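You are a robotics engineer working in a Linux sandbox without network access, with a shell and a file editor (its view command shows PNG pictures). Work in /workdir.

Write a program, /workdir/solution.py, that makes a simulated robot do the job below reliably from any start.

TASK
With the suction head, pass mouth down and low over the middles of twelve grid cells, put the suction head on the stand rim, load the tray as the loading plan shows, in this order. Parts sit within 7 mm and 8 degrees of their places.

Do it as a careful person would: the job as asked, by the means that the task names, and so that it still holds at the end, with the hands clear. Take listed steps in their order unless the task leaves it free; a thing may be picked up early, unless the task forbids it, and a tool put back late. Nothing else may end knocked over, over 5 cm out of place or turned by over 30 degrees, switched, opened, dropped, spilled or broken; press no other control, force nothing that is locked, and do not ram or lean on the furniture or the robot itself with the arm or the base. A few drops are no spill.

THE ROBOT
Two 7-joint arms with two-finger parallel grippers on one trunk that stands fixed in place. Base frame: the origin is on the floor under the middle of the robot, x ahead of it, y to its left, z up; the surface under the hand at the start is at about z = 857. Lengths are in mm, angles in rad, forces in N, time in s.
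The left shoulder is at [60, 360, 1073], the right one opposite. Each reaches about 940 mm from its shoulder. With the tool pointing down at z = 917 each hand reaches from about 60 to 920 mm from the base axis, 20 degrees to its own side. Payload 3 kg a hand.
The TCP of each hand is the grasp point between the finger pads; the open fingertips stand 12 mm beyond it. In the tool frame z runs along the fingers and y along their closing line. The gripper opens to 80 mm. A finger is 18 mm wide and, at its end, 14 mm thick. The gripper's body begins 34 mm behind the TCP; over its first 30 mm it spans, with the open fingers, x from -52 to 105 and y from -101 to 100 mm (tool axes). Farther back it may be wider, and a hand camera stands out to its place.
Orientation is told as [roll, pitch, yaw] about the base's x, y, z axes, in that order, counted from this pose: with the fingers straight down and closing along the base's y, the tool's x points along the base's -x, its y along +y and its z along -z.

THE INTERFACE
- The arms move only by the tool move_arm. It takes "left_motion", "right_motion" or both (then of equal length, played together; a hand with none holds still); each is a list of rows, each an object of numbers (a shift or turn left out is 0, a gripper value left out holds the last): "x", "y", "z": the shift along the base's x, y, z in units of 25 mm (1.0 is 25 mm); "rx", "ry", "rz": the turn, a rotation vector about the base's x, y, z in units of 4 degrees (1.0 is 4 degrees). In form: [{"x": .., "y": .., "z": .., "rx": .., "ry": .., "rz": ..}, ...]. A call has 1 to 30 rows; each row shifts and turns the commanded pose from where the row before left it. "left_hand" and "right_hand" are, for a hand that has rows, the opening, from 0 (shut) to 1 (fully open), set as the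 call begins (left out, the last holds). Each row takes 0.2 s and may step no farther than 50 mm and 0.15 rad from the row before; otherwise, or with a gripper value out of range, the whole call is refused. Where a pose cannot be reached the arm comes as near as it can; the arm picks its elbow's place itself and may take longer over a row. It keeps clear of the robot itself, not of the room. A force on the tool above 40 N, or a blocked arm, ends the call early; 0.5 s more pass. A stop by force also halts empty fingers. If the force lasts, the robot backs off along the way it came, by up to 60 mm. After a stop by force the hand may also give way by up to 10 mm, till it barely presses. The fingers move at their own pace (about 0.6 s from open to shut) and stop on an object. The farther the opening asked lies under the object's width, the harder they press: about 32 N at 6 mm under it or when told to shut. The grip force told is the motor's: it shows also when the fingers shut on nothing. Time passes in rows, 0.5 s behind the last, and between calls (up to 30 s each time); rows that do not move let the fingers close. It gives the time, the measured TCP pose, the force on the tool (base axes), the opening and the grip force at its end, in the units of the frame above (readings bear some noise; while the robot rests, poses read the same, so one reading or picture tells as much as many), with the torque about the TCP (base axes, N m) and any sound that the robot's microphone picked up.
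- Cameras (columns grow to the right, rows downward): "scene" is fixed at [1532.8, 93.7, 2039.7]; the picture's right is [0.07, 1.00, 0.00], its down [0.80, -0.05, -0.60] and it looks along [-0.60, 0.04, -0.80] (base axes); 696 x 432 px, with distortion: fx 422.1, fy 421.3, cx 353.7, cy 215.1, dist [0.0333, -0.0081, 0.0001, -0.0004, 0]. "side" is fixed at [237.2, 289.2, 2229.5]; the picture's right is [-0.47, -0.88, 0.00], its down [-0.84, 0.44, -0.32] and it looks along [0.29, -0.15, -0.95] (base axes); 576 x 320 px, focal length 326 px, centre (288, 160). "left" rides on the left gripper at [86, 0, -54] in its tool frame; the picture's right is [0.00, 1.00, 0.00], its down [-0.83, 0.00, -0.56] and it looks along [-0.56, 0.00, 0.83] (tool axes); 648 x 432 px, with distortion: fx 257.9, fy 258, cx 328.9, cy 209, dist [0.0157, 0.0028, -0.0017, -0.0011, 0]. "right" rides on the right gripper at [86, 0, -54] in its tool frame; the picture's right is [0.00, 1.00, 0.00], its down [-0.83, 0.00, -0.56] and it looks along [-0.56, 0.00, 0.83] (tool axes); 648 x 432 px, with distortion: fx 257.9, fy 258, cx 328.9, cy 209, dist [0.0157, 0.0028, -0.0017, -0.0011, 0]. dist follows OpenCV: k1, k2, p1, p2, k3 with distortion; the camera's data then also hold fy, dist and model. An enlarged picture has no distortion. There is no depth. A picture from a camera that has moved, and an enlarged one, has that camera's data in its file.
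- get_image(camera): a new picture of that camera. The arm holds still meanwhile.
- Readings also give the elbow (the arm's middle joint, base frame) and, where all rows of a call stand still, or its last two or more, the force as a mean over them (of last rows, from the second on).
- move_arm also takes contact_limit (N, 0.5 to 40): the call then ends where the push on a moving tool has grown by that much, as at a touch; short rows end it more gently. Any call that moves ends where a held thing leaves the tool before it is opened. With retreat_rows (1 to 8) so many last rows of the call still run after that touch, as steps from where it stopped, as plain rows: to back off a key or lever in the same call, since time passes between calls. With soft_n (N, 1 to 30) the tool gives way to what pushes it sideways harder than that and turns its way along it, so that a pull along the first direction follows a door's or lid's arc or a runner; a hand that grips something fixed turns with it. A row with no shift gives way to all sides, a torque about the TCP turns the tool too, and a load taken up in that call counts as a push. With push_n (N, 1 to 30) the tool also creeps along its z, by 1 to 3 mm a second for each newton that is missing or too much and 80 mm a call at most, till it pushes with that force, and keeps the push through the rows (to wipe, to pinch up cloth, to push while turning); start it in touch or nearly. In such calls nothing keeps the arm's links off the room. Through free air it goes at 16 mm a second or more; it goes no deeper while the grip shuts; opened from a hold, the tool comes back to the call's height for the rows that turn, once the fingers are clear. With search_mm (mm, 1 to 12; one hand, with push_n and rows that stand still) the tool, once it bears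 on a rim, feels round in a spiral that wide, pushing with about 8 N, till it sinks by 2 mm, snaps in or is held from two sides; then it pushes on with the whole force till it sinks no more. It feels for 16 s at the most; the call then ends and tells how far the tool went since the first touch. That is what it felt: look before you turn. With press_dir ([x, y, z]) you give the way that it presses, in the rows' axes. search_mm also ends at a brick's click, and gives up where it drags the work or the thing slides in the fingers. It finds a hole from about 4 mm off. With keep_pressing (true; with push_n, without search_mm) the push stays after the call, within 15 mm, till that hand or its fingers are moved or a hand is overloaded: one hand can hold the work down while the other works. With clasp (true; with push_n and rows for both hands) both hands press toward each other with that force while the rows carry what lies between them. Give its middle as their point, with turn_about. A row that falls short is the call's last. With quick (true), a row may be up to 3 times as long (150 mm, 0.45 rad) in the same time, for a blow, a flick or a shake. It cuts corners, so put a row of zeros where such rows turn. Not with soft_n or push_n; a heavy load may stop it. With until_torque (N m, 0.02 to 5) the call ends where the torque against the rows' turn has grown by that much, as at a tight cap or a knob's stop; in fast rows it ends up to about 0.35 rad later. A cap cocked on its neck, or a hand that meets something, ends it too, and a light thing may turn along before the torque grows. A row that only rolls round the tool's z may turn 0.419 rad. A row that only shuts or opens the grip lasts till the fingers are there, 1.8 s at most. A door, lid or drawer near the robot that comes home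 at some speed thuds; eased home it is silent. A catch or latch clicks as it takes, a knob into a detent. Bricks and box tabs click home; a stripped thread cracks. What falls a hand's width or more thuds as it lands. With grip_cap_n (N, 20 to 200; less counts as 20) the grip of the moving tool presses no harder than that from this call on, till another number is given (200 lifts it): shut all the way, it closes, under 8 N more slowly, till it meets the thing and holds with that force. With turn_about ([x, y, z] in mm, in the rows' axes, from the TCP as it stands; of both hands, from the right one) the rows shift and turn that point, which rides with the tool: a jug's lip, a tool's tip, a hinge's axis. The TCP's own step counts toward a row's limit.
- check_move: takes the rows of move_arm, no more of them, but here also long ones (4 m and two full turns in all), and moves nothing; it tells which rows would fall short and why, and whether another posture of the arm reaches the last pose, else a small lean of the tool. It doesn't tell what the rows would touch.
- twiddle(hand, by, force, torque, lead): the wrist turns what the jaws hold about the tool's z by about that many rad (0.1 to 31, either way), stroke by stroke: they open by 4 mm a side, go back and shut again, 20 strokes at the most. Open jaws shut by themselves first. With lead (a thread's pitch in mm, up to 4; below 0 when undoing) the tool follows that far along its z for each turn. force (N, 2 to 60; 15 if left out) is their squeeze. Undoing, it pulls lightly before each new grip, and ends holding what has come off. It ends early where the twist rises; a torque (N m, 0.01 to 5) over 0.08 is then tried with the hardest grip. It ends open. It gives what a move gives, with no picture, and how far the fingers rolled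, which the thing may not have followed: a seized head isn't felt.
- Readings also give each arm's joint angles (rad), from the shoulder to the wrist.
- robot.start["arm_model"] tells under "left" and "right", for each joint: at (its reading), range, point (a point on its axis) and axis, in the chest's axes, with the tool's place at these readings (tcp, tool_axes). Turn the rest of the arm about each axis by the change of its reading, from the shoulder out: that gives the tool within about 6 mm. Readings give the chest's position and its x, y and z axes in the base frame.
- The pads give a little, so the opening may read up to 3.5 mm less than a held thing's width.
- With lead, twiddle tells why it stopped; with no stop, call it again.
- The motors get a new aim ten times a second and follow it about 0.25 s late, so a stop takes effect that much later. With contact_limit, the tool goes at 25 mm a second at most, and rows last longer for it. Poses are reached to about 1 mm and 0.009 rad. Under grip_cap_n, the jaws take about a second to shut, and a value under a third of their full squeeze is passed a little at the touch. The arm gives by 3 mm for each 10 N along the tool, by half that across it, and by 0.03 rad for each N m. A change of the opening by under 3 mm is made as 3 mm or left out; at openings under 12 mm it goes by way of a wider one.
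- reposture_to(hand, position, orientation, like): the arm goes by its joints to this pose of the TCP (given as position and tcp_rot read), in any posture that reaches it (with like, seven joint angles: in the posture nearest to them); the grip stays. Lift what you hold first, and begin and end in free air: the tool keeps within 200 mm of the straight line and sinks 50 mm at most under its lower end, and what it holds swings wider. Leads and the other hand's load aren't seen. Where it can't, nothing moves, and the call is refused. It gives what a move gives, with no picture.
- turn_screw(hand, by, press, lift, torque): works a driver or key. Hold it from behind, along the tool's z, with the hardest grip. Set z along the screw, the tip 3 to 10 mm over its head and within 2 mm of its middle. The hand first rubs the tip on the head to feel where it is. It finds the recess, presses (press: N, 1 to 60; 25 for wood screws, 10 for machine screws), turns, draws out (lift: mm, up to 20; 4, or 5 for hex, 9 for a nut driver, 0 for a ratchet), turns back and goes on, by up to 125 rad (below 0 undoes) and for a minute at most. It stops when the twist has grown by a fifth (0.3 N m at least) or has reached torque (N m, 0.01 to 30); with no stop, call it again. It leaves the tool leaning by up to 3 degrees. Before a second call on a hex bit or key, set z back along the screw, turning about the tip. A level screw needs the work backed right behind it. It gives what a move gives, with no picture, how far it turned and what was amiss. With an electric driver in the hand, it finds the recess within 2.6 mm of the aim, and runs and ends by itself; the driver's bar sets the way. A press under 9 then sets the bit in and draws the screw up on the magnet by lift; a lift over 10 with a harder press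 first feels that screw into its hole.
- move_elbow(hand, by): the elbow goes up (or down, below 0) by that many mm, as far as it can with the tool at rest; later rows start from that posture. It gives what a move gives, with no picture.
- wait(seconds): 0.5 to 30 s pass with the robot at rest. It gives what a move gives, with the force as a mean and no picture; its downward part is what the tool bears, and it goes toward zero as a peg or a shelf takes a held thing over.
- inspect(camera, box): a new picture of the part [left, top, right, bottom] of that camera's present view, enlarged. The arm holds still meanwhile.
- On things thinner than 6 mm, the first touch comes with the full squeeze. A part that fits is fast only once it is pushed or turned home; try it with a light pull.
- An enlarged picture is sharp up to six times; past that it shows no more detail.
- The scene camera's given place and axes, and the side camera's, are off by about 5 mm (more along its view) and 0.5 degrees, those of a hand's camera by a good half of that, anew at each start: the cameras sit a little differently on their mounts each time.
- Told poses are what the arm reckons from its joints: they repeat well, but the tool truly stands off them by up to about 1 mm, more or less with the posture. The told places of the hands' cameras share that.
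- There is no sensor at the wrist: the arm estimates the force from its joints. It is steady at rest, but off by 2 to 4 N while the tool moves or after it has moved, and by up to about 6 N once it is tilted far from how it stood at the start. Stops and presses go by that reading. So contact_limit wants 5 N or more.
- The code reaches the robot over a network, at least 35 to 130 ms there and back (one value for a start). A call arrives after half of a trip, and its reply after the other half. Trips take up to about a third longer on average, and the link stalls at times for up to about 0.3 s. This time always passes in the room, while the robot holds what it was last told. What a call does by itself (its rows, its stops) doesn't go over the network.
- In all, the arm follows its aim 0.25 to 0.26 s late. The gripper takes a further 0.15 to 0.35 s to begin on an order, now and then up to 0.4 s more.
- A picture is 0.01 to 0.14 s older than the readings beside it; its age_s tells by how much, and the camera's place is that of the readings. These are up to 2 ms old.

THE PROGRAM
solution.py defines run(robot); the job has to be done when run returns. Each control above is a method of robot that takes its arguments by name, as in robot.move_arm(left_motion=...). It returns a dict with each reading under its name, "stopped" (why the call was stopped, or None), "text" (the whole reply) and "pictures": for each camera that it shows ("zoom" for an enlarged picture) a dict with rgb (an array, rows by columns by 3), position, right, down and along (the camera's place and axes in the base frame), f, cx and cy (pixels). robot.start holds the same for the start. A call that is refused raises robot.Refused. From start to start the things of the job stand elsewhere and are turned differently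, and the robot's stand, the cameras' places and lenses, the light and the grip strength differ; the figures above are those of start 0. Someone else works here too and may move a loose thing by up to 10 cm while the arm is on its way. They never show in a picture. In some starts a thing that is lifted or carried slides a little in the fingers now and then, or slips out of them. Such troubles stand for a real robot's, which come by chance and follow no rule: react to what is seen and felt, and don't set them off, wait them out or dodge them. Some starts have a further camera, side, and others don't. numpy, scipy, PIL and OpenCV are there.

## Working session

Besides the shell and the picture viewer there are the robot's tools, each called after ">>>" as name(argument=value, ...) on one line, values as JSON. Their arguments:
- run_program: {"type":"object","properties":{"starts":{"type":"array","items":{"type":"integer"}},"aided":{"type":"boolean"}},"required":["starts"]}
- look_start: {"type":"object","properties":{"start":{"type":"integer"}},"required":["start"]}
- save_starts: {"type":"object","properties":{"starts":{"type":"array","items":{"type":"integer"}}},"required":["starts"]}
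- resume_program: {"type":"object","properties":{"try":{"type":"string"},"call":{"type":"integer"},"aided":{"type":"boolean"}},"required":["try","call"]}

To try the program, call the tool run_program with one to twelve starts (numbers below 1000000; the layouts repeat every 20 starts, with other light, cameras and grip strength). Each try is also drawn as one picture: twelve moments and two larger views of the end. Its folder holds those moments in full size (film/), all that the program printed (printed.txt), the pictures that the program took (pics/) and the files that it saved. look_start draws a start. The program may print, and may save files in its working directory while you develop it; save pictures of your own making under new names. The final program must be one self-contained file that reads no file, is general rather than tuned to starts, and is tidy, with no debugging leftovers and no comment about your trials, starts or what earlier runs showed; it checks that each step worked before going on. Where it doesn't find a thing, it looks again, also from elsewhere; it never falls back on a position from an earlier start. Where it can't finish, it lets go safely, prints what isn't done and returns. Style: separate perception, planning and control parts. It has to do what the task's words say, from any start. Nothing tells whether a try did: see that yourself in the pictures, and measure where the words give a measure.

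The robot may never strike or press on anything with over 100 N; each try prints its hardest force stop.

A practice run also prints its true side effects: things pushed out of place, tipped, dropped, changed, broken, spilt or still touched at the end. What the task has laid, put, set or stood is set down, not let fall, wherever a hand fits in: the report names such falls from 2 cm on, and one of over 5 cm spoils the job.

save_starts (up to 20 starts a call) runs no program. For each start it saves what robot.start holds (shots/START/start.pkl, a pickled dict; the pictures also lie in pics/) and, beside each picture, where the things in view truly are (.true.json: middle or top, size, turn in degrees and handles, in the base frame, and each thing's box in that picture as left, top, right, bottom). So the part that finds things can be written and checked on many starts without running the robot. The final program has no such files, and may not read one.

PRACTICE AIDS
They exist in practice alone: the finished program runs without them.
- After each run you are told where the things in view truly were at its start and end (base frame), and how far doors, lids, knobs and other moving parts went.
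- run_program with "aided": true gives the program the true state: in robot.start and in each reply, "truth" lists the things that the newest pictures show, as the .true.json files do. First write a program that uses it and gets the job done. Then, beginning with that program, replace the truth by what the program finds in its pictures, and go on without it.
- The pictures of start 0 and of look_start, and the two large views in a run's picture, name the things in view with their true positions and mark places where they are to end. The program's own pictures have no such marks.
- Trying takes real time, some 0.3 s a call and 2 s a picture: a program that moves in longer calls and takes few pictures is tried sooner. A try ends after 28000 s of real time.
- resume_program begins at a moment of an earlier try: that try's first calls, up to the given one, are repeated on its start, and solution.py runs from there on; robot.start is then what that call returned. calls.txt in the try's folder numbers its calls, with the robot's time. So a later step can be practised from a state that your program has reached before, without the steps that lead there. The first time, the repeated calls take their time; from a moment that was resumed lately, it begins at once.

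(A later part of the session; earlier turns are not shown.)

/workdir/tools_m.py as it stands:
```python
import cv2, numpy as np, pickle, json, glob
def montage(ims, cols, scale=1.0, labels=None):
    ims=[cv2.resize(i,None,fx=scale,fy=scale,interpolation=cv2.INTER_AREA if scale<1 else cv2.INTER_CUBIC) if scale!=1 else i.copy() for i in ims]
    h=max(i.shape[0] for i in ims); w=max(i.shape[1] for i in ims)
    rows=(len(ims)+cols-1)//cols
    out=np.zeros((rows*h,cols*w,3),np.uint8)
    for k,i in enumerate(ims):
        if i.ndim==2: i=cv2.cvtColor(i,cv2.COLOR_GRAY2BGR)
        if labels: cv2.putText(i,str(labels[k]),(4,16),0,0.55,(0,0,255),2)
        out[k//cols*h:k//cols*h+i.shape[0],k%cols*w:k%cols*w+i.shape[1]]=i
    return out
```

View /workdir/v/sc0.png

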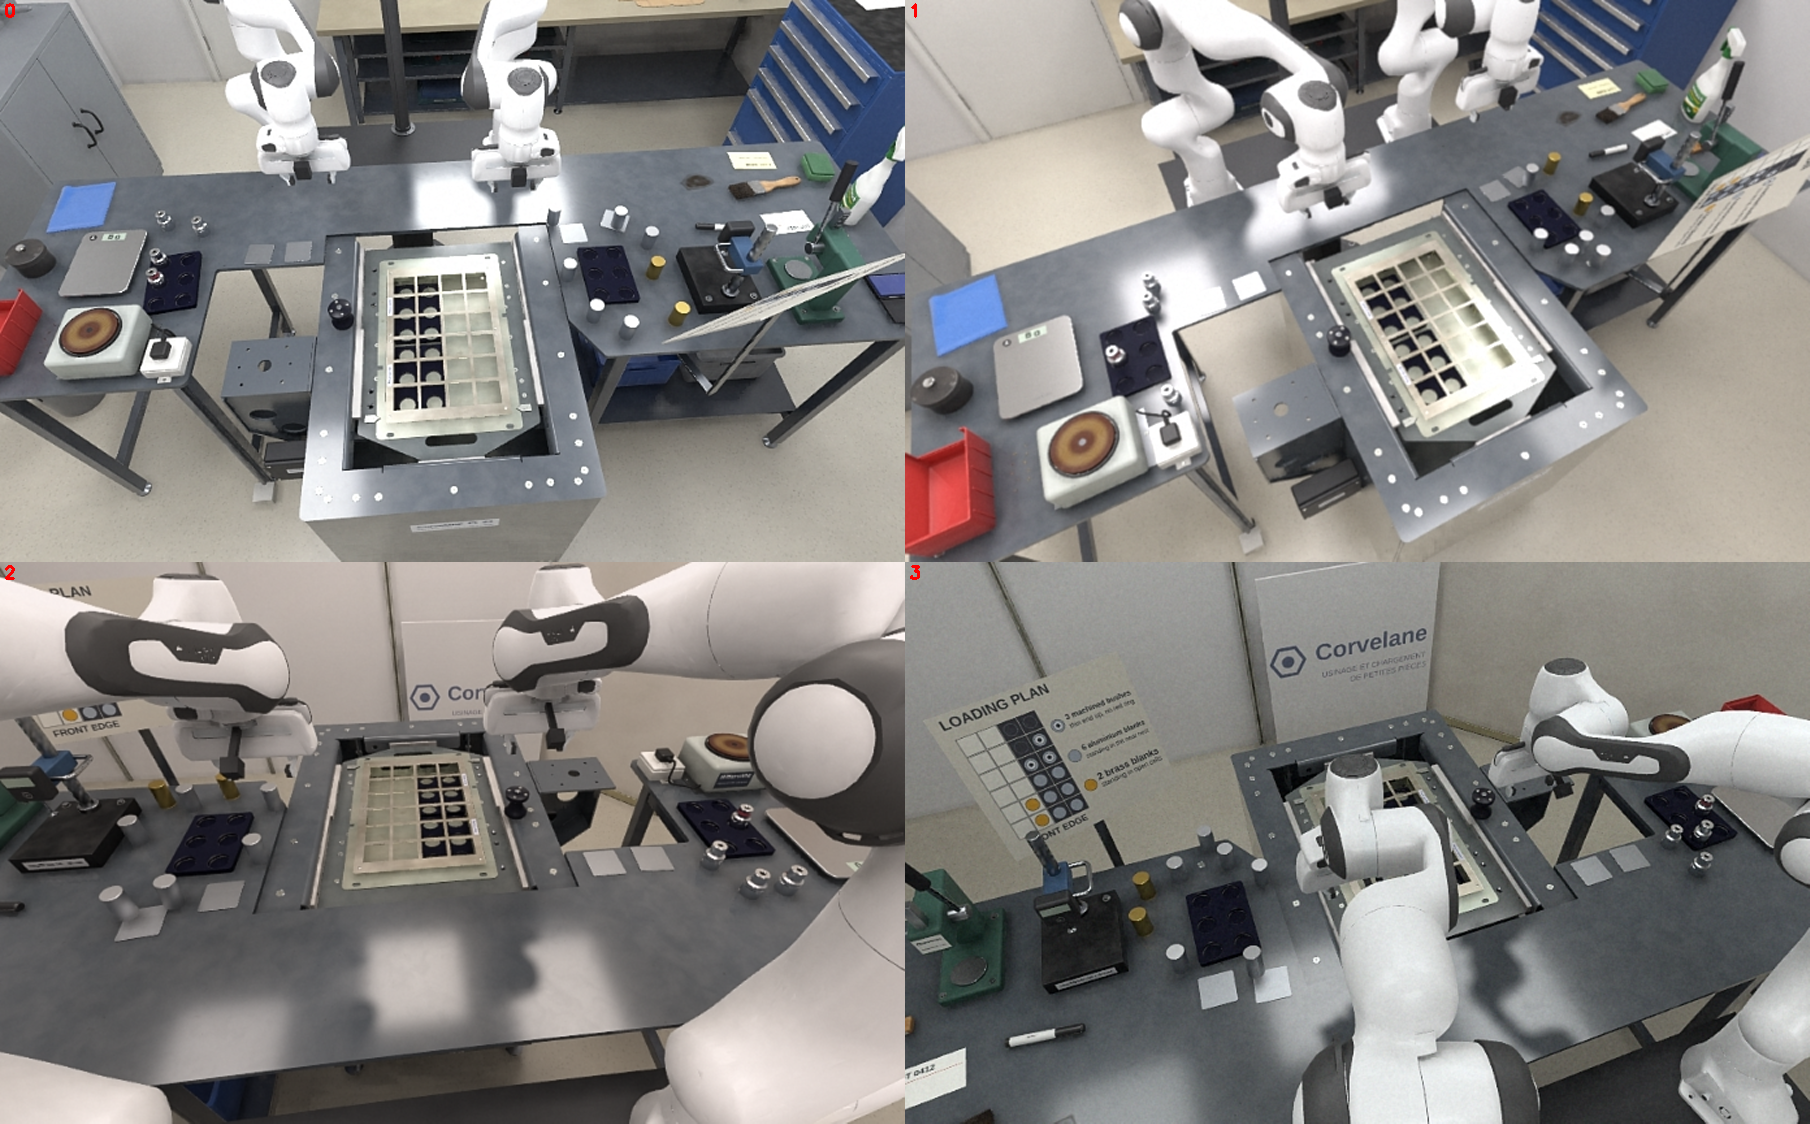

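View /workdir/v/sc4.png

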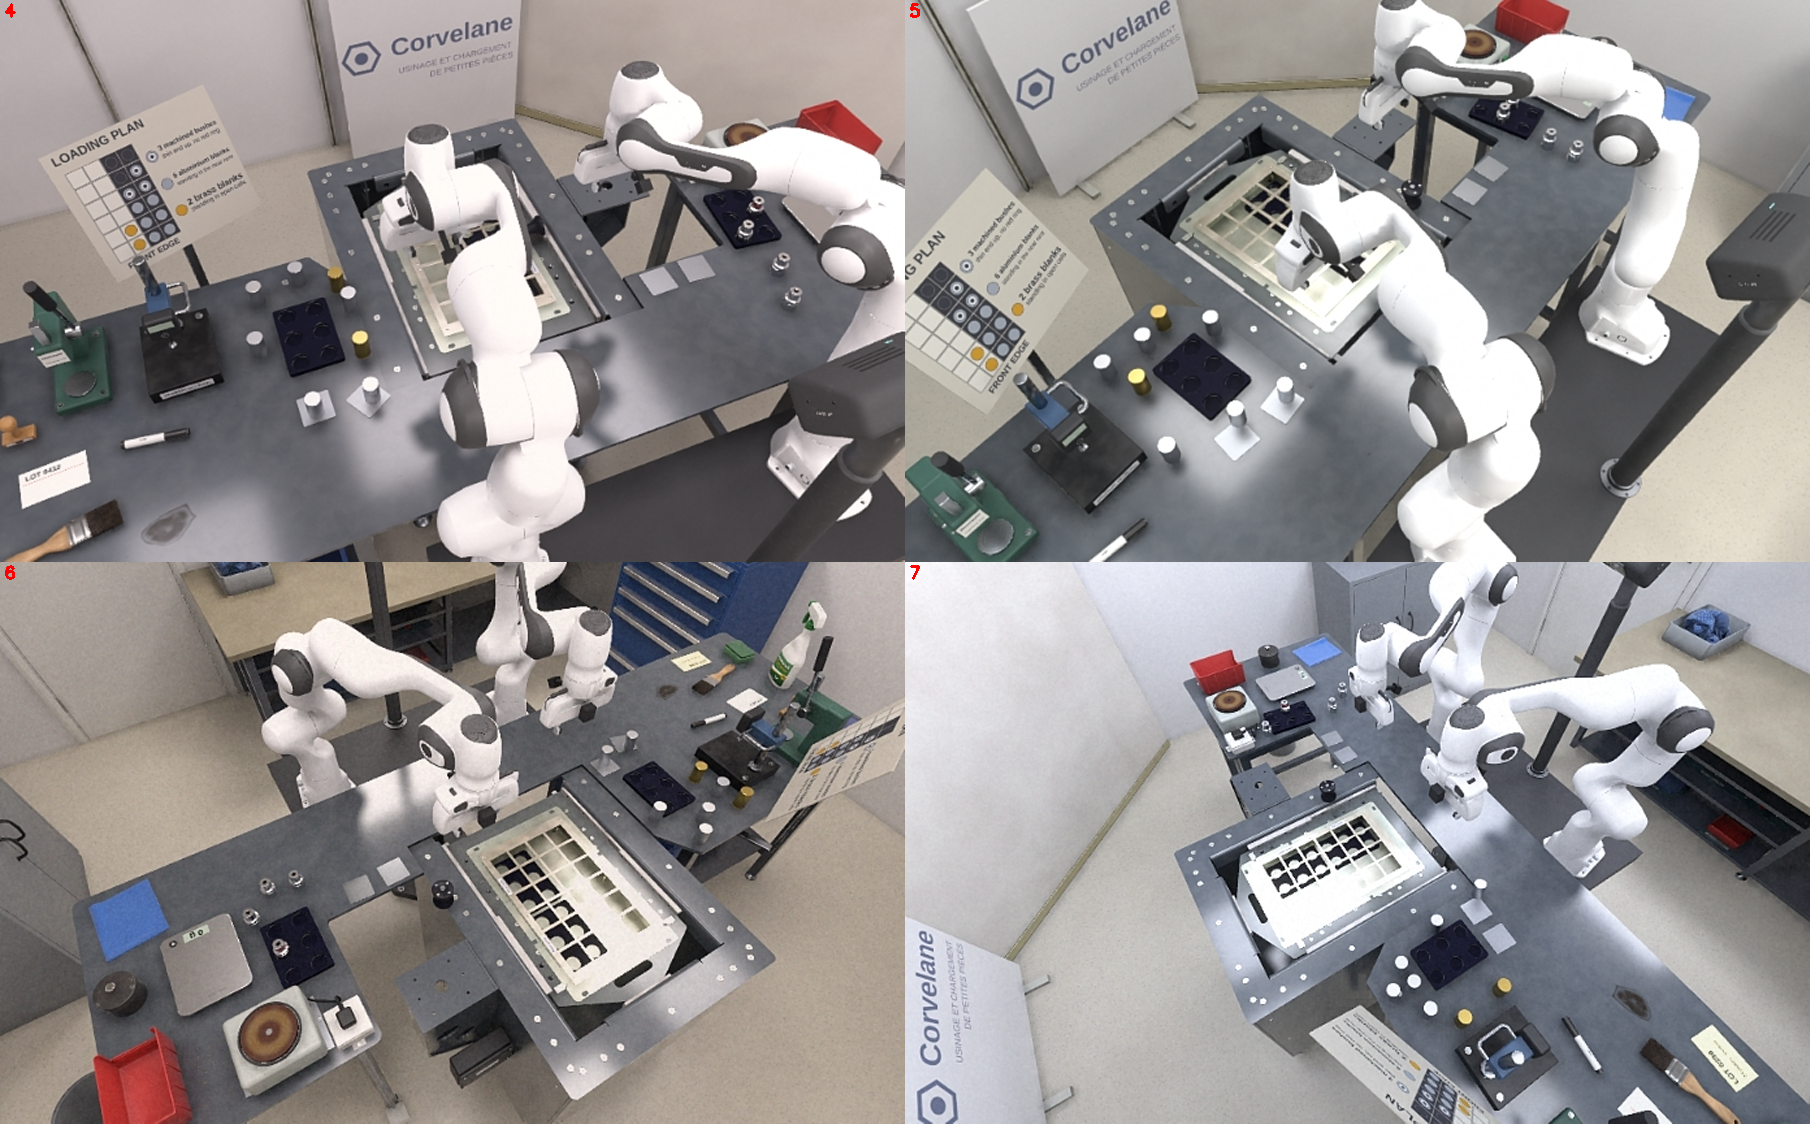

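```bash
cd /workdir; python3 -c "
import json,pickle,glob,numpy as np
for s in range(20):
    d=pickle.load(open(f'shots/{s}/start.pkl','rb'))
    T={}
    for f in glob.glob(f'shots/{s}/pics/*.true.json'):
        for t in json.load(open(f))['things']:
            T[(t['name'],tuple(t.get('centre',t.get('top'))))]=t
    g=[t for t in T.values() if 'grid' in t['name']][0]
    h=[t for t in T.values() if 'suction' in t['name']]
    print(s,list(d['pictures']),d['pictures']['scene']['position'],d['pictures']['scene']['f'],'chest',d['chest position'],'grid',g['centre'],g['yaw'],'head',[(x['centre'],x['tilt']) for x in h], d['left_position'],d['right_position'], d['pictures']['left']['f'],d['pictures']['left']['rgb'].shape)
    print('    ',[(t['name'][:4],[int(x) for x in t['centre']],t['tilt']) for t in T.values() if t.get('tilt',0)!=0], set(t['name'] for t in T.values())-{'aluminium blank','brass blank','machined bush','vent button','square cover plate','stand rim','steel cell grid','suction head'}, [sum(t['name']==n for t in T.values()) for n in ('aluminium blank','brass blank','machined bush')])
"
```

```text
0 ['scene', 'right', 'left', 'side'] [1532.8   93.7 2039.7] 422.1 chest [-0.1, -0.3, 1073.1] grid [802.0, 102.0, 817.0] -90.0 head [([755.0, -151.0, 890.0], 0)] [581.9, 289.4, 1131.7] [522.3, -193.6, 1133.5] 257.9 (432, 648, 3)
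     [] set() [6, 2, 3]
1 ['scene', 'right', 'left', 'side'] [1340.2 -461.1 1993. ] 398.4 chest [0.1, 0.1, 1073.1] grid [802.0, 2.0, 817.0] -90.0 head [([783.0, -246.0, 890.0], 0)] [528.6, 283.8, 1199.0] [597.4, -181.9, 1148.0] 257.9 (432, 648, 3)
     [] set() [6, 2, 3]
2 ['scene', 'right', 'left', 'side'] [ -78.6   -9.8 1518.3] 329.3 chest [-0.1, -0.1, 1073.0] grid [802.0, 2.0, 817.0] -90.0 head [([724.0, -238.0, 890.0], 0)] [573.9, 254.0, 1109.7] [613.7, -231.8, 1107.1] 257.9 (432, 648, 3)
     [('alum', [508, 464, 902], 7)] set() [6, 2, 3]
3 ['scene', 'right', 'left', 'side'] [-123.3  460.6 1972.2] 466.0 chest [0.1, 0.1, 1073.0] grid [802.0, 51.0, 817.0] -90.0 head [([789.0, -189.0, 890.0], 0)] [494.0, 250.6, 1115.1] [626.1, -183.7, 1100.7] 257.9 (432, 648, 3)
     [('alum', [534, 454, 903], 11)] set() [6, 2, 3]
4 ['scene', 'right', 'left', 'side'] [-375.8  605.1 2296.1] 580.2 chest [-0.0, -0.0, 1073.1] grid [802.0, 151.0, 817.0] -90.0 head [([793.0, -19.0, 870.0], 97)] [559.6, 315.2, 1193.8] [606.0, -115.7, 1173.7] 257.9 (432, 648, 3)
     [('suct', [793, -19, 870], 97)] set() [6, 2, 3]
5 ['scene', 'right', 'left', 'side'] [ -56.7  806.8 2321.8] 560.1 chest [0.2, -0.1, 1073.0] grid [802.0, 2.0, 817.0] -90.0 head [([625.0, -263.0, 890.0], 0)] [535.6, 190.7, 1127.5] [657.5, -200.7, 1199.9] 257.9 (432, 648, 3)
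     [] set() [6, 2, 3]
6 ['scene', 'right', 'left', 'side'] [1276.3 -566.2 2077.8] 399.7 chest [-0.1, 0.0, 1073.1] grid [802.0, 51.0, 817.0] -90.0 head [([665.0, -259.0, 890.0], 0)] [535.0, 210.5, 1165.4] [674.2, -168.9, 1148.8] 257.9 (432, 648, 3)
     [] set() [6, 2, 3]
7 ['scene', 'right', 'left', 'side'] [1074.8  654.4 2056.1] 324.0 chest [-0.2, -0.1, 1073.1] grid [802.0, 1.0, 817.0] -90.0 head [([675.0, -248.0, 890.0], 0)] [531.4, 176.0, 1184.8] [487.9, -258.4, 1136.2] 257.9 (432, 648, 3)
     [('alum', [479, 341, 902], 8)] set() [6, 2, 3]
8 ['scene', 'right', 'left', 'side'] [1189.9 -884.2 1853.4] 425.1 chest [0.1, 0.1, 1072.9] grid [802.0, 2.0, 817.0] -90.0 head [([805.0, -251.0, 890.0], 0)] [588.4, 207.8, 1189.3] [623.1, -311.7, 1128.1] 257.9 (432, 648, 3)
     [] set() [6, 2, 3]
9 ['scene', 'right', 'left', 'side'] [-263.2  802.1 2148.9] 514.2 chest [0.3, 0.1, 1073.1] grid [802.0, 101.0, 817.0] -90.0 head [([735.0, -169.0, 890.0], 0)] [572.2, 327.6, 1191.3] [676.6, -118.9, 1159.1] 257.9 (432, 648, 3)
     [('alum', [537, 437, 902], 6)] set() [6, 2, 3]
10 ['scene', 'right', 'left', 'side'] [1128.5 1031.  1847.7] 414.3 chest [0.1, 0.0, 1072.9] grid [802.0, 152.0, 817.0] -90.0 head [([792.0, -110.0, 890.0], 0)] [532.4, 383.8, 1152.9] [407.8, -45.6, 1103.2] 257.9 (432, 648, 3)
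     [('alum', [537, 526, 902], 9), ('alum', [525, 620, 902], 8)] set() [6, 2, 3]
11 ['scene', 'right', 'left', 'side'] [ 244.6  633.3 1999.4] 440.3 chest [0.2, -0.1, 1072.8] grid [802.0, 1.0, 817.0] -90.0 head [([604.0, -246.0, 890.0], 0)] [612.5, 280.1, 1191.8] [508.4, -265.0, 1196.7] 257.9 (432, 648, 3)
     [] set() [6, 2, 3]
12 ['scene', 'right', 'left', 'side'] [1376.5 -797.8 1646.8] 438.1 chest [0.1, -0.0, 1073.0] grid [802.0, 101.0, 817.0] -90.0 head [([661.0, -149.0, 890.0], 0)] [530.5, 254.1, 1191.6] [600.4, -171.5, 1187.1] 257.9 (432, 648, 3)
     [] set() [6, 2, 3]
13 ['scene', 'right', 'left', 'side'] [1343.2  266.4 2088.9] 446.8 chest [-0.0, 0.1, 1073.1] grid [802.0, 2.0, 817.0] -90.0 head [([707.0, -242.0, 890.0], 0)] [574.7, 209.2, 1191.2] [573.9, -218.5, 1184.8] 257.9 (432, 648, 3)
     [('alum', [532, 416, 903], 11)] set() [6, 2, 3]
14 ['scene', 'right', 'left', 'side'] [ 475.  -836.9 2339.1] 370.7 chest [-0.0, 0.2, 1072.9] grid [802.0, 101.0, 817.0] -90.0 head [([761.0, -175.0, 890.0], 0)] [451.9, 282.5, 1204.3] [604.2, -79.4, 1204.4] 257.9 (432, 648, 3)
     [('alum', [496, 576, 902], 8)] set() [6, 2, 3]
15 ['scene', 'right', 'left', 'side'] [1211.5 -976.6 1738.8] 479.2 chest [0.0, -0.2, 1073.0] grid [802.0, 52.0, 817.0] -90.0 head [([687.0, -209.0, 890.0], 0)] [463.6, 248.7, 1193.2] [566.3, -285.7, 1159.5] 257.9 (432, 648, 3)
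     [] set() [6, 2, 3]
16 ['scene', 'right', 'left', 'side'] [-402.7  700.2 2188.7] 499.0 chest [0.0, -0.1, 1073.0] grid [802.0, 51.0, 817.0] -90.0 head [([785.0, -229.0, 890.0], 0)] [452.2, 284.8, 1141.5] [596.0, -184.4, 1137.0] 257.9 (432, 648, 3)
     [] set() [6, 2, 3]
17 ['scene', 'right', 'left', 'side'] [-176.6  585.  1978.4] 454.3 chest [-0.0, 0.0, 1072.9] grid [802.0, 101.0, 817.0] -90.0 head [([759.0, -137.0, 890.0], 0)] [541.2, 332.4, 1138.6] [582.2, -120.2, 1179.2] 257.9 (432, 648, 3)
     [('alum', [476, 446, 902], 8)] set() [6, 2, 3]
18 ['scene', 'right', 'left', 'side'] [1545.9 -535.5 1987.3] 424.9 chest [-0.0, -0.1, 1073.1] grid [802.0, -198.0, 817.0] -90.0 head [([693.0, -468.0, 890.0], 0)] [435.3, 548.2, 1139.0] [565.1, -409.8, 1203.2] 257.9 (432, 648, 3)
     [('alum', [542, 215, 902], 10)] {'gauge power key', 'marker pen'} [6, 2, 3]
19 ['scene', 'right', 'left', 'side'] [1681.7   65.4 1803.7] 453.1 chest [-0.1, 0.0, 1072.8] grid [802.0, 2.0, 817.0] -90.0 head [([646.0, -229.0, 890.0], 0)] [508.6, 286.6, 1168.9] [592.5, -159.9, 1141.5] 257.9 (432, 648, 3)
     [('alum', [509, 355, 902], 10)] set() [6, 2, 3]
```

```bash
cd /workdir; cat > solution.py <<'E'
import numpy as np, cv2, pickle
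from scipy.spatial.transform import Rotation as Rot
def project(p,X):
    d=np.array(X,float)-p['position']
    z=d@p['along']; return p['cx']+p['f']*(d@p['right'])/z, p['cy']+p['f']*(d@p['down'])/z
def goto(robot,st,hand,pos,rpy):
    p0=np.array(st[hand+'_position']); R0=Rot.from_euler('xyz',st[hand+'_tcp_rot']); R1=Rot.from_euler('xyz',rpy)
    d=np.array(pos)-p0; rv=(R1*R0.inv()).as_rotvec()
    n=int(max(1,np.ceil(np.linalg.norm(d)/40),np.ceil(np.linalg.norm(rv)/0.12)))
    rows=[dict(x=d[0]/n/25,y=d[1]/n/25,z=d[2]/n/25,rx=np.degrees(rv[0])/n/4,ry=np.degrees(rv[1])/n/4,rz=np.degrees(rv[2])/n/4)]*n
    r=robot.move_arm(**{hand+'_motion':rows}); print(r['text']); print(list(r.get('pictures',{})))
    return r
def run(robot):
    st=robot.start
    print(st['truth'])
    T=st['truth']
    if isinstance(T,dict): T=T['things']
    g=[t for t in T if 'grid' in t['name']][0]['centre']
    h=[t for t in T if 'suction' in t['name']][0]['centre']
    gy=g[1]
    st=goto(robot,st,'left',[600,gy+450,1150],[0,0,0])
    robot.get_image(camera='left')
    st=goto(robot,st,'left',[650,gy+450,1150],[0,-0.7,0.6])
    robot.get_image(camera='left')
    robot.inspect(camera='left',box=[160,100,480,313])
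    st=goto(robot,st,'left',[600,gy+450,1150],[0,0,0])
    st=goto(robot,st,'right',[h[0]-60,h[1],1000],[0,0,0])
    r=robot.get_image(camera='right')
    u,v=project(r['pictures']['right'],h)
    r=robot.inspect(camera='right',box=[int(u-90),int(v-60),int(u+90),int(v+60)])
    print({k:v for k,v in r['pictures']['zoom'].items() if k!='rgb'}, r['pictures']['zoom']['rgb'].shape)
    st=goto(robot,st,'right',[750,gy,1050],[0,0.4,0])
    r=robot.get_image(camera='right')
    r=robot.inspect(camera='right',box=[200,40,500,240])
    st=goto(robot,st,'right',[450,gy-700,1050],[0,0,0])
    r=robot.get_image(camera='right')
    r=robot.inspect(camera='right',box=[200,40,500,240])
E
```

```text
(no output)
```

>>> run_program(starts=[0], aided=true)

```text
start 0: the program ran to its end; ended at 16 s after 15 calls; force stops 0; side effects: none; picture: runs/002_start0/film.png
truly, at the start (base frame, mm): suction head middle [755.0, -151.0, 890.0], turned 169.0 degrees; steel cell grid middle [802.0, 102.0, 817.0], turned -90.0 degrees; stand rim top [850.0, -172.0, 860.0], turned -90.0 degrees; aluminium blank middle [800.0, 479.0, 900.0], turned 169.0 degrees; aluminium blank middle [667.0, 439.0, 900.0], turned -84.0 degrees; aluminium blank middle [574.0, 680.0, 900.0], turned 132.0 degrees; aluminium blank middle [464.0, 435.0, 900.0], turned -41.0 degrees; aluminium blank middle [853.0, 549.0, 900.0], turned -76.0 degrees; aluminium blank middle [494.0, 614.0, 903.0], turned 13.0 degrees; brass blank middle [677.0, 666.0, 900.0], turned 61.0 degrees; brass blank middle [823.0, 682.0, 900.0], turned -18.0 degrees; machined bush middle [545.0, -639.0, 902.0], turned -83.0 degrees; machined bush middle [432.0, -558.0, 899.0], turned 163.0 degrees; machined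 bush middle [402.0, -661.0, 899.0], turned 58.0 degrees; square cover plate middle [522.0, -285.0, 871.0], turned -89.0 degrees; vent button middle [755.0, -151.0, 922.0], slid to -0.0 (shut 0.0, open 3.0)
truly, at the end (base frame, mm): suction head middle [755.0, -151.0, 890.0], turned 169.0 degrees; steel cell grid middle [802.0, 102.0, 817.0], turned -90.0 degrees; stand rim top [850.0, -172.0, 860.0], turned -90.0 degrees; aluminium blank middle [800.0, 479.0, 900.0], turned 169.0 degrees; aluminium blank middle [667.0, 439.0, 900.0], turned -84.0 degrees; aluminium blank middle [574.0, 680.0, 900.0], turned 132.0 degrees; aluminium blank middle [464.0, 435.0, 900.0], turned -41.0 degrees; aluminium blank middle [853.0, 549.0, 900.0], turned -76.0 degrees; aluminium blank middle [494.0, 614.0, 903.0], turned 13.0 degrees; brass blank middle [677.0, 666.0, 900.0], turned 61.0 degrees; brass blank middle [823.0, 682.0, 900.0], turned -18.0 degrees; machined bush middle [545.0, -639.0, 902.0], turned -83.0 degrees; machined bush middle [432.0, -558.0, 899.0], turned 163.0 degrees; machined bush middle [402.0, -661.0, 899.0], turned 58.0 degrees; red-ringed short bush middle [611.0, -631.0, 902.0], turned -83.0 degrees; finished part carrier middle [607.0, -598.0, 876.0], turned -83.0 degrees
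truly, parts that move: vent button slides from 0 (shut) to 3 (open) mm: -0 at the start, -0 to -0 on the way, -0 at the end
3, -0.346]
left_elbow: [148.1, 389.1, 1385.9]
right_position: [695.3, -150.4, 999.9]
right_tcp_rot: [0.0, 0.004, 0.0]
right_contact_force: [-1.4, 0.5, 0.1]
right_ft_torque: [0.0, -0.12, 0.02]
right_finger_gap: 80.1
right_finger_force: 0.1
right_joint angles: [0.222, 0.435, 0.112, 1.656, -0.054, 1.058, 0.351]
right_elbow: [259.8, -304.8, 1325.1]
right joints allow a turn about the tool's z of: [1.745, -4.363]
chest position: [-0.3, -0.3, 1073.1]
chest axes: [[1.0, 0.0, 0.0002], [0.0, 1.0, -0.0001], [-0.0002, 0.0001, 1.0]]
[]
{'position': array([ 610.4, -151.1, 1052.5]), 'right': array([-8.0e-04,  1.0e+00, -1.9e-03]), 'down': array([0.828 , 0.0017, 0.5608]), 'along': array([ 0.5608, -0.0011, -0.828 ]), 'f': 930.3, 'cx': 323.2, 'cy': 95.4, 'age_s': 0.026} (436, 648, 3)
time_s: 10.6
left_position: [600.1, 551.3, 1149.6]
left_tcp_rot: [0.002, 0.0, 0.0]
left_contact_force: [-0.1, -0.1, 0.4]
left_ft_torque: [-0.01, -0.09, -0.29]
left_finger_gap: 80.1
left_finger_force: 0.1
left_joint angles: [-0.127, 0.035, -0.216, 1.824, 0.007, 1.285, -0.346]
left_elbow: [149.0, 389.1, 1386.0]
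right_position: [722.4, -15.9, 1025.6]
right_tcp_rot: [-0.004, 0.209, -0.006]
right_contact_force: [2.0, -0.1, 0.3]
right_ft_torque: [0.01, 0.16, -0.09]
right_finger_gap: 80.1
right_finger_force: 0.1
right_joint angles: [0.412, 1.08, 0.145, 0.461, -0.033, 1.791, 0.494]
right_elbow: [346.2, -222.0, 1150.0]
right hand out of reach, approached as far as the arm can: row 4 (row 4: the arm is stretched; short by 11.0 mm and 0.017 rad)
right joints allow a turn about the tool's z of: [1.571, -4.189]
chest position: [-0.1, -0.3, 1073.1]
chest axes: [[1.0, 0.0001, 0.0], [-0.0001, 1.0, 0.0], [0.0, 0.0, 1.0]]
[]
time_s: 15.3
left_position: [599.8, 552.3, 1149.3]
left_tcp_rot: [0.002, 0.0, 0.0]
left_contact_force: [0.0, 0.2, -1.3]
left_ft_torque: [-0.08, -0.01, -0.34]
left_finger_gap: 80.1
left_finger_force: 0.1
left_joint angles: [-0.129, 0.035, -0.216, 1.824, 0.007, 1.283, -0.346]
left_elbow: [149.0, 389.1, 1386.0]
right_position: [449.9, -598.0, 1050.0]
right_tcp_rot: [0.002, 0.002, 0.007]
right_contact_force: [0.7, 1.3, 1.1]
right_ft_torque: [-0.07, 0.21, -0.06]
right_finger_gap: 80.1
right_finger_force: 0.1
right_joint angles: [-0.215, -0.258, -0.321, 2.398, -0.096, 0.993, -0.482]
right_elbow: [49.1, -383.7, 1399.0]
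right joints allow a turn about the tool's z of: [2.618, -3.84]
chest position: [-0.0, -0.2, 1073.1]
chest axes: [[1.0, 0.0, -0.0001], [0.0, 1.0, -0.0001], [0.0001, 0.0001, 1.0]]
[]
```

```bash
cd /workdir; ls runs/002_start0 runs/002_start0/pics; cat runs/002_start0/calls.txt; head -c 600 runs/002_start0/printed.txt; python3 -c "
from tools_m import *
fs=sorted(glob.glob('runs/002_start0/pics/*.png')); fs=[f for f in fs if '/000' not in f]; print(fs)
cv2.imwrite('v/a.png',montage([cv2.imread(f) for f in fs],3,1))
"
```

```text
runs/002_start0:
calls.txt
film
film.png
pics
printed.txt
solution.py

runs/002_start0/pics:
000_left.json
000_left.png
000_right.json
000_right.png
000_scene.json
000_scene.png
000_side.json
000_side.png
002_left.json
002_left.png
004_left.json
004_left.png
005_zoom.json
005_zoom.png
009_right.json
009_right.png
010_zoom.json
010_zoom.png
012_right.json
012_right.png
013_zoom.json
013_zoom.png
016_right.json
016_right.png
017_zoom.json
017_zoom.png
1 2.0 s move_arm
2 2.1 s get_image
3 4.3 s move_arm
4 4.4 s get_image
5 4.5 s inspect
6 6.7 s move_arm
7 8.5 s move_arm
8 8.6 s get_image
9 8.7 s inspect
10 10.6 s move_arm
11 10.7 s get_image
12 10.8 s inspect
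13 15.3 s move_arm
14 15.4 s get_image
15 15.5 s inspect
[{'name': 'suction head', 'centre': [755.0, -151.0, 890.0], 'size': [57.0, 57.0, 60.0], 'yaw': 169.0, 'tilt': 0, 'foot_top_z': [860.0, 920.0]}, {'name': 'steel cell grid', 'centre': [802.0, 102.0, 817.0], 'size': [290.0, 448.0, 45.0], 'yaw': -90.0, 'tilt': 0, 'foot_top_z': [795.0, 840.0]}, {'name': 'stand rim', 'top': [850.0, -172.0, 860.0], 'size': [72.0, 480.0], 'yaw': -90.0}, {'name': 'aluminium blank', 'centre': [800.0, 479.0, 900.0], 'size': [35.0, 35.0, 60.0], 'yaw': 169.0, 'tilt': 0, 'foot_top_z': [870.0, 930.0]}, {'name': 'aluminium blank', 'centre': [667.0, 439.0, 900.0], 'size': [35.['runs/002_start0/pics/002_left.png', 'runs/002_start0/pics/004_left.png', 'runs/002_start0/pics/005_zoom.png', 'runs/002_start0/pics/009_right.png', 'runs/002_start0/pics/010_zoom.png', 'runs/002_start0/pics/012_right.png', 'runs/002_start0/pics/013_zoom.png', 'runs/002_start0/pics/016_right.png', 'runs/002_start0/pics/017_zoom.png']
```

View /workdir/v/a.png

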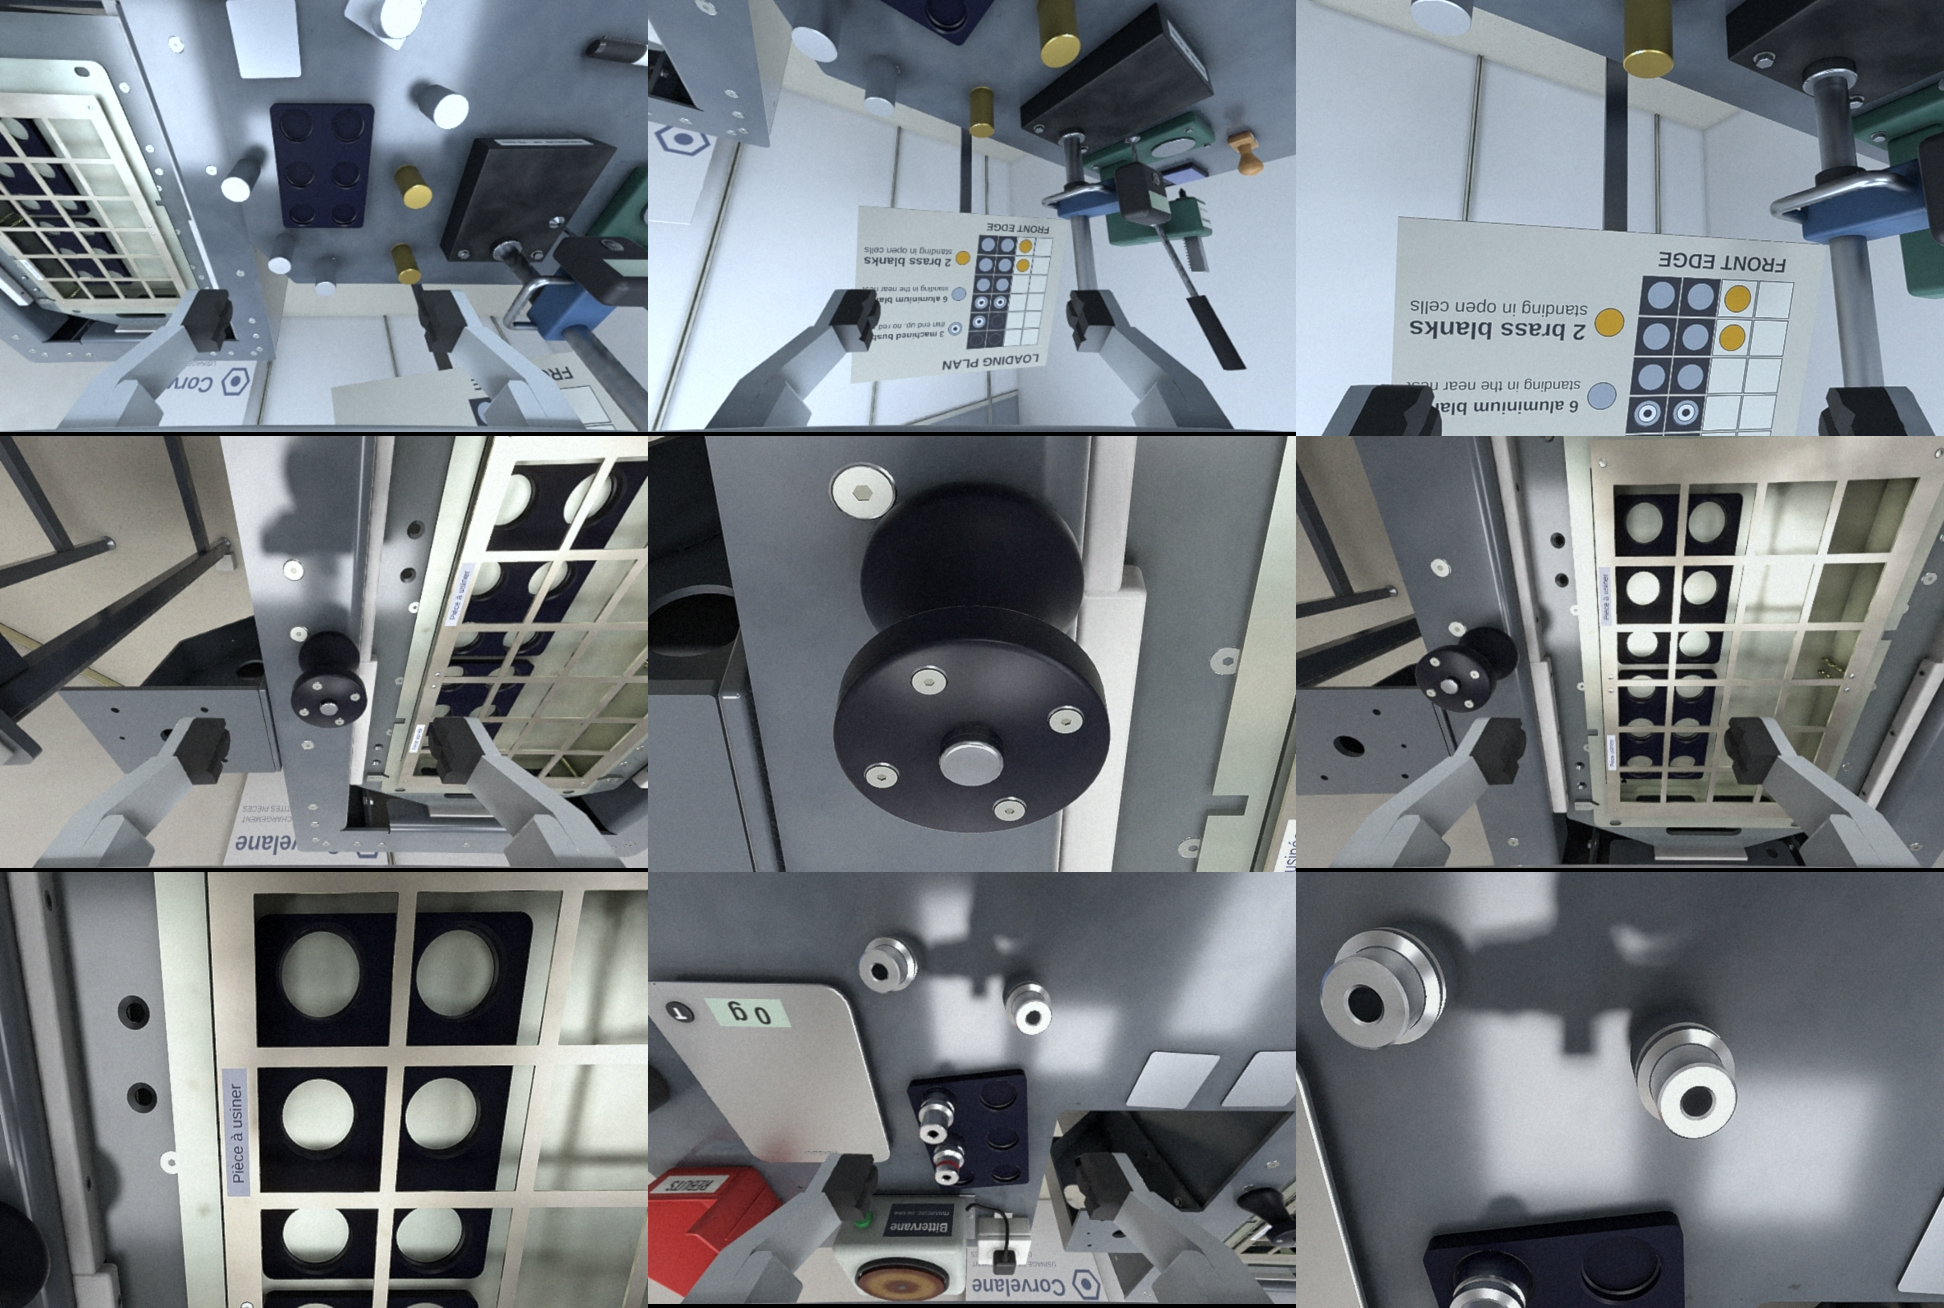

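View /workdir/runs/002_start0/film.png

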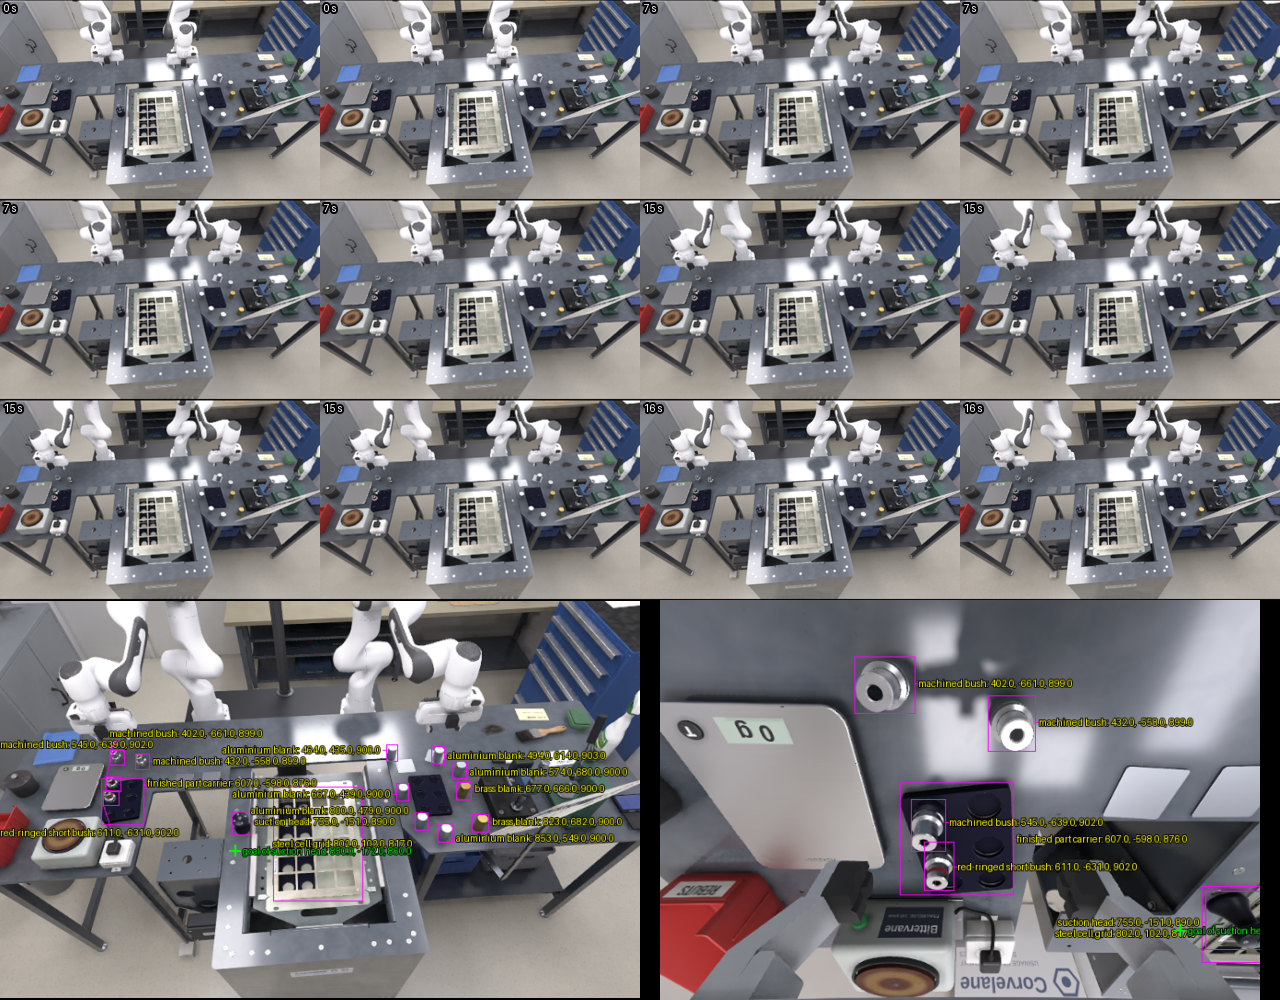

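```bash
cd /workdir; cat > devlib.py <<'E'
import numpy as np, cv2
from scipy.spatial.transform import Rotation as Rot
R0=np.diag([-1.,1,-1])
def toolR(rpy): return Rot.from_euler('xyz',rpy).as_matrix()@R0
def lean(az,tilt,flip=True):
    R=Rot.from_euler('z',az).as_matrix()@Rot.from_euler('y',-tilt).as_matrix()@R0
    return R@Rot.from_euler('z',np.pi).as_matrix() if flip else R
def project(p,X):
    d=np.array(X,float)-p['position']
    z=d@p['along']; return p['cx']+p['f']*(d@p['right'])/z, p['cy']+p['f']*(d@p['down'])/z
class B:
    def __init__(s,robot): s.r=robot; s.st=robot.start
    def pose(s,h): return np.array(s.st[h+'_position']),toolR(s.st[h+'_tcp_rot'])
    def go(s,h,pos,R=None,step=40,**kw):
        p0,Ra=s.pose(h); R=Ra if R is None else R
        d=np.array(pos)-p0; rv=Rot.from_matrix(R@Ra.T).as_rotvec()
        n=int(min(30,max(1,np.ceil(np.linalg.norm(d)/step),np.ceil(np.linalg.norm(rv)/0.12))))
        rows=[dict(x=d[0]/n/25,y=d[1]/n/25,z=d[2]/n/25,rx=np.degrees(rv[0])/n/4,ry=np.degrees(rv[1])/n/4,rz=np.degrees(rv[2])/n/4)]*n
        s.st=s.r.move_arm(**{h+'_motion':rows},**kw); s.show(h); return s.st
    def show(s,h):
        t=s.st; print(h,t[h+'_position'],t[h+'_tcp_rot'],'F',t[h+'_contact_force'],'gap',t[h+'_finger_gap'],t[h+'_finger_force'],'q',t[h+'_joint angles'],t['stopped'],[l for l in t['text'].split('\n') if 'reach' in l or 'sound' in l])
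    def roll(s,h,a):
        n=int(np.ceil(abs(a)/0.4)); z=s.pose(h)[1][:,2]*np.degrees(a)/n/4
        s.st=s.r.move_arm(**{h+'_motion':[dict(rx=z[0],ry=z[1],rz=z[2])]*n}); s.show(h)
    def grip(s,h,o,**kw):
        s.st=s.r.move_arm(**{h+'_motion':[{}]*3,h+'_hand':o},**kw); s.show(h)
    def img(s,c): return s.r.get_image(camera=c)['pictures'][c]
    def zoom(s,c,box): return s.r.inspect(camera=c,box=[int(b) for b in box])['pictures']['zoom']
E
cat > body.py <<'E'
import pickle
def run(robot):
    b=B(robot); T=robot.start['truth']
    g=[t for t in T if 'grid' in t['name']][0]['centre']; gy=g[1]
    b.go('right',[450,-350,1150])
    b.go('left',[560,300,1150])
    for h in ('left','right'):
        b.roll(h,-1.5); print(b.st['text'])
    for h in ('left','right'):
        b.roll(h,-1.64)
    b.go('left',[650,gy,1050],lean(-0.4,0.6)); b.img('left'); b.zoom('left',[160,100,480,313])
    b.go('left',[780,gy,1000],lean(-0.35,0.6)); b.img('left')
    b.go('left',[600,gy,950],lean(-0.45,0.6)); b.img('left')
    b.go('left',[700,gy+100,1000],lean(-0.2,0.3)); b.img('left')
    b.go('left',[700,gy-50,1000],lean(-0.6,0.9)); b.img('left')
    b.go('left',[550,300,1100],lean(0,0.0))
    for c in ('scene','side'):
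        p=b.img(c); u,v=project(p,[550,300,1150]); b.zoom(c,[u-58,v-36,u+58,v+36])
E
cat devlib.py body.py > solution.py
```

```text
(no output)
```

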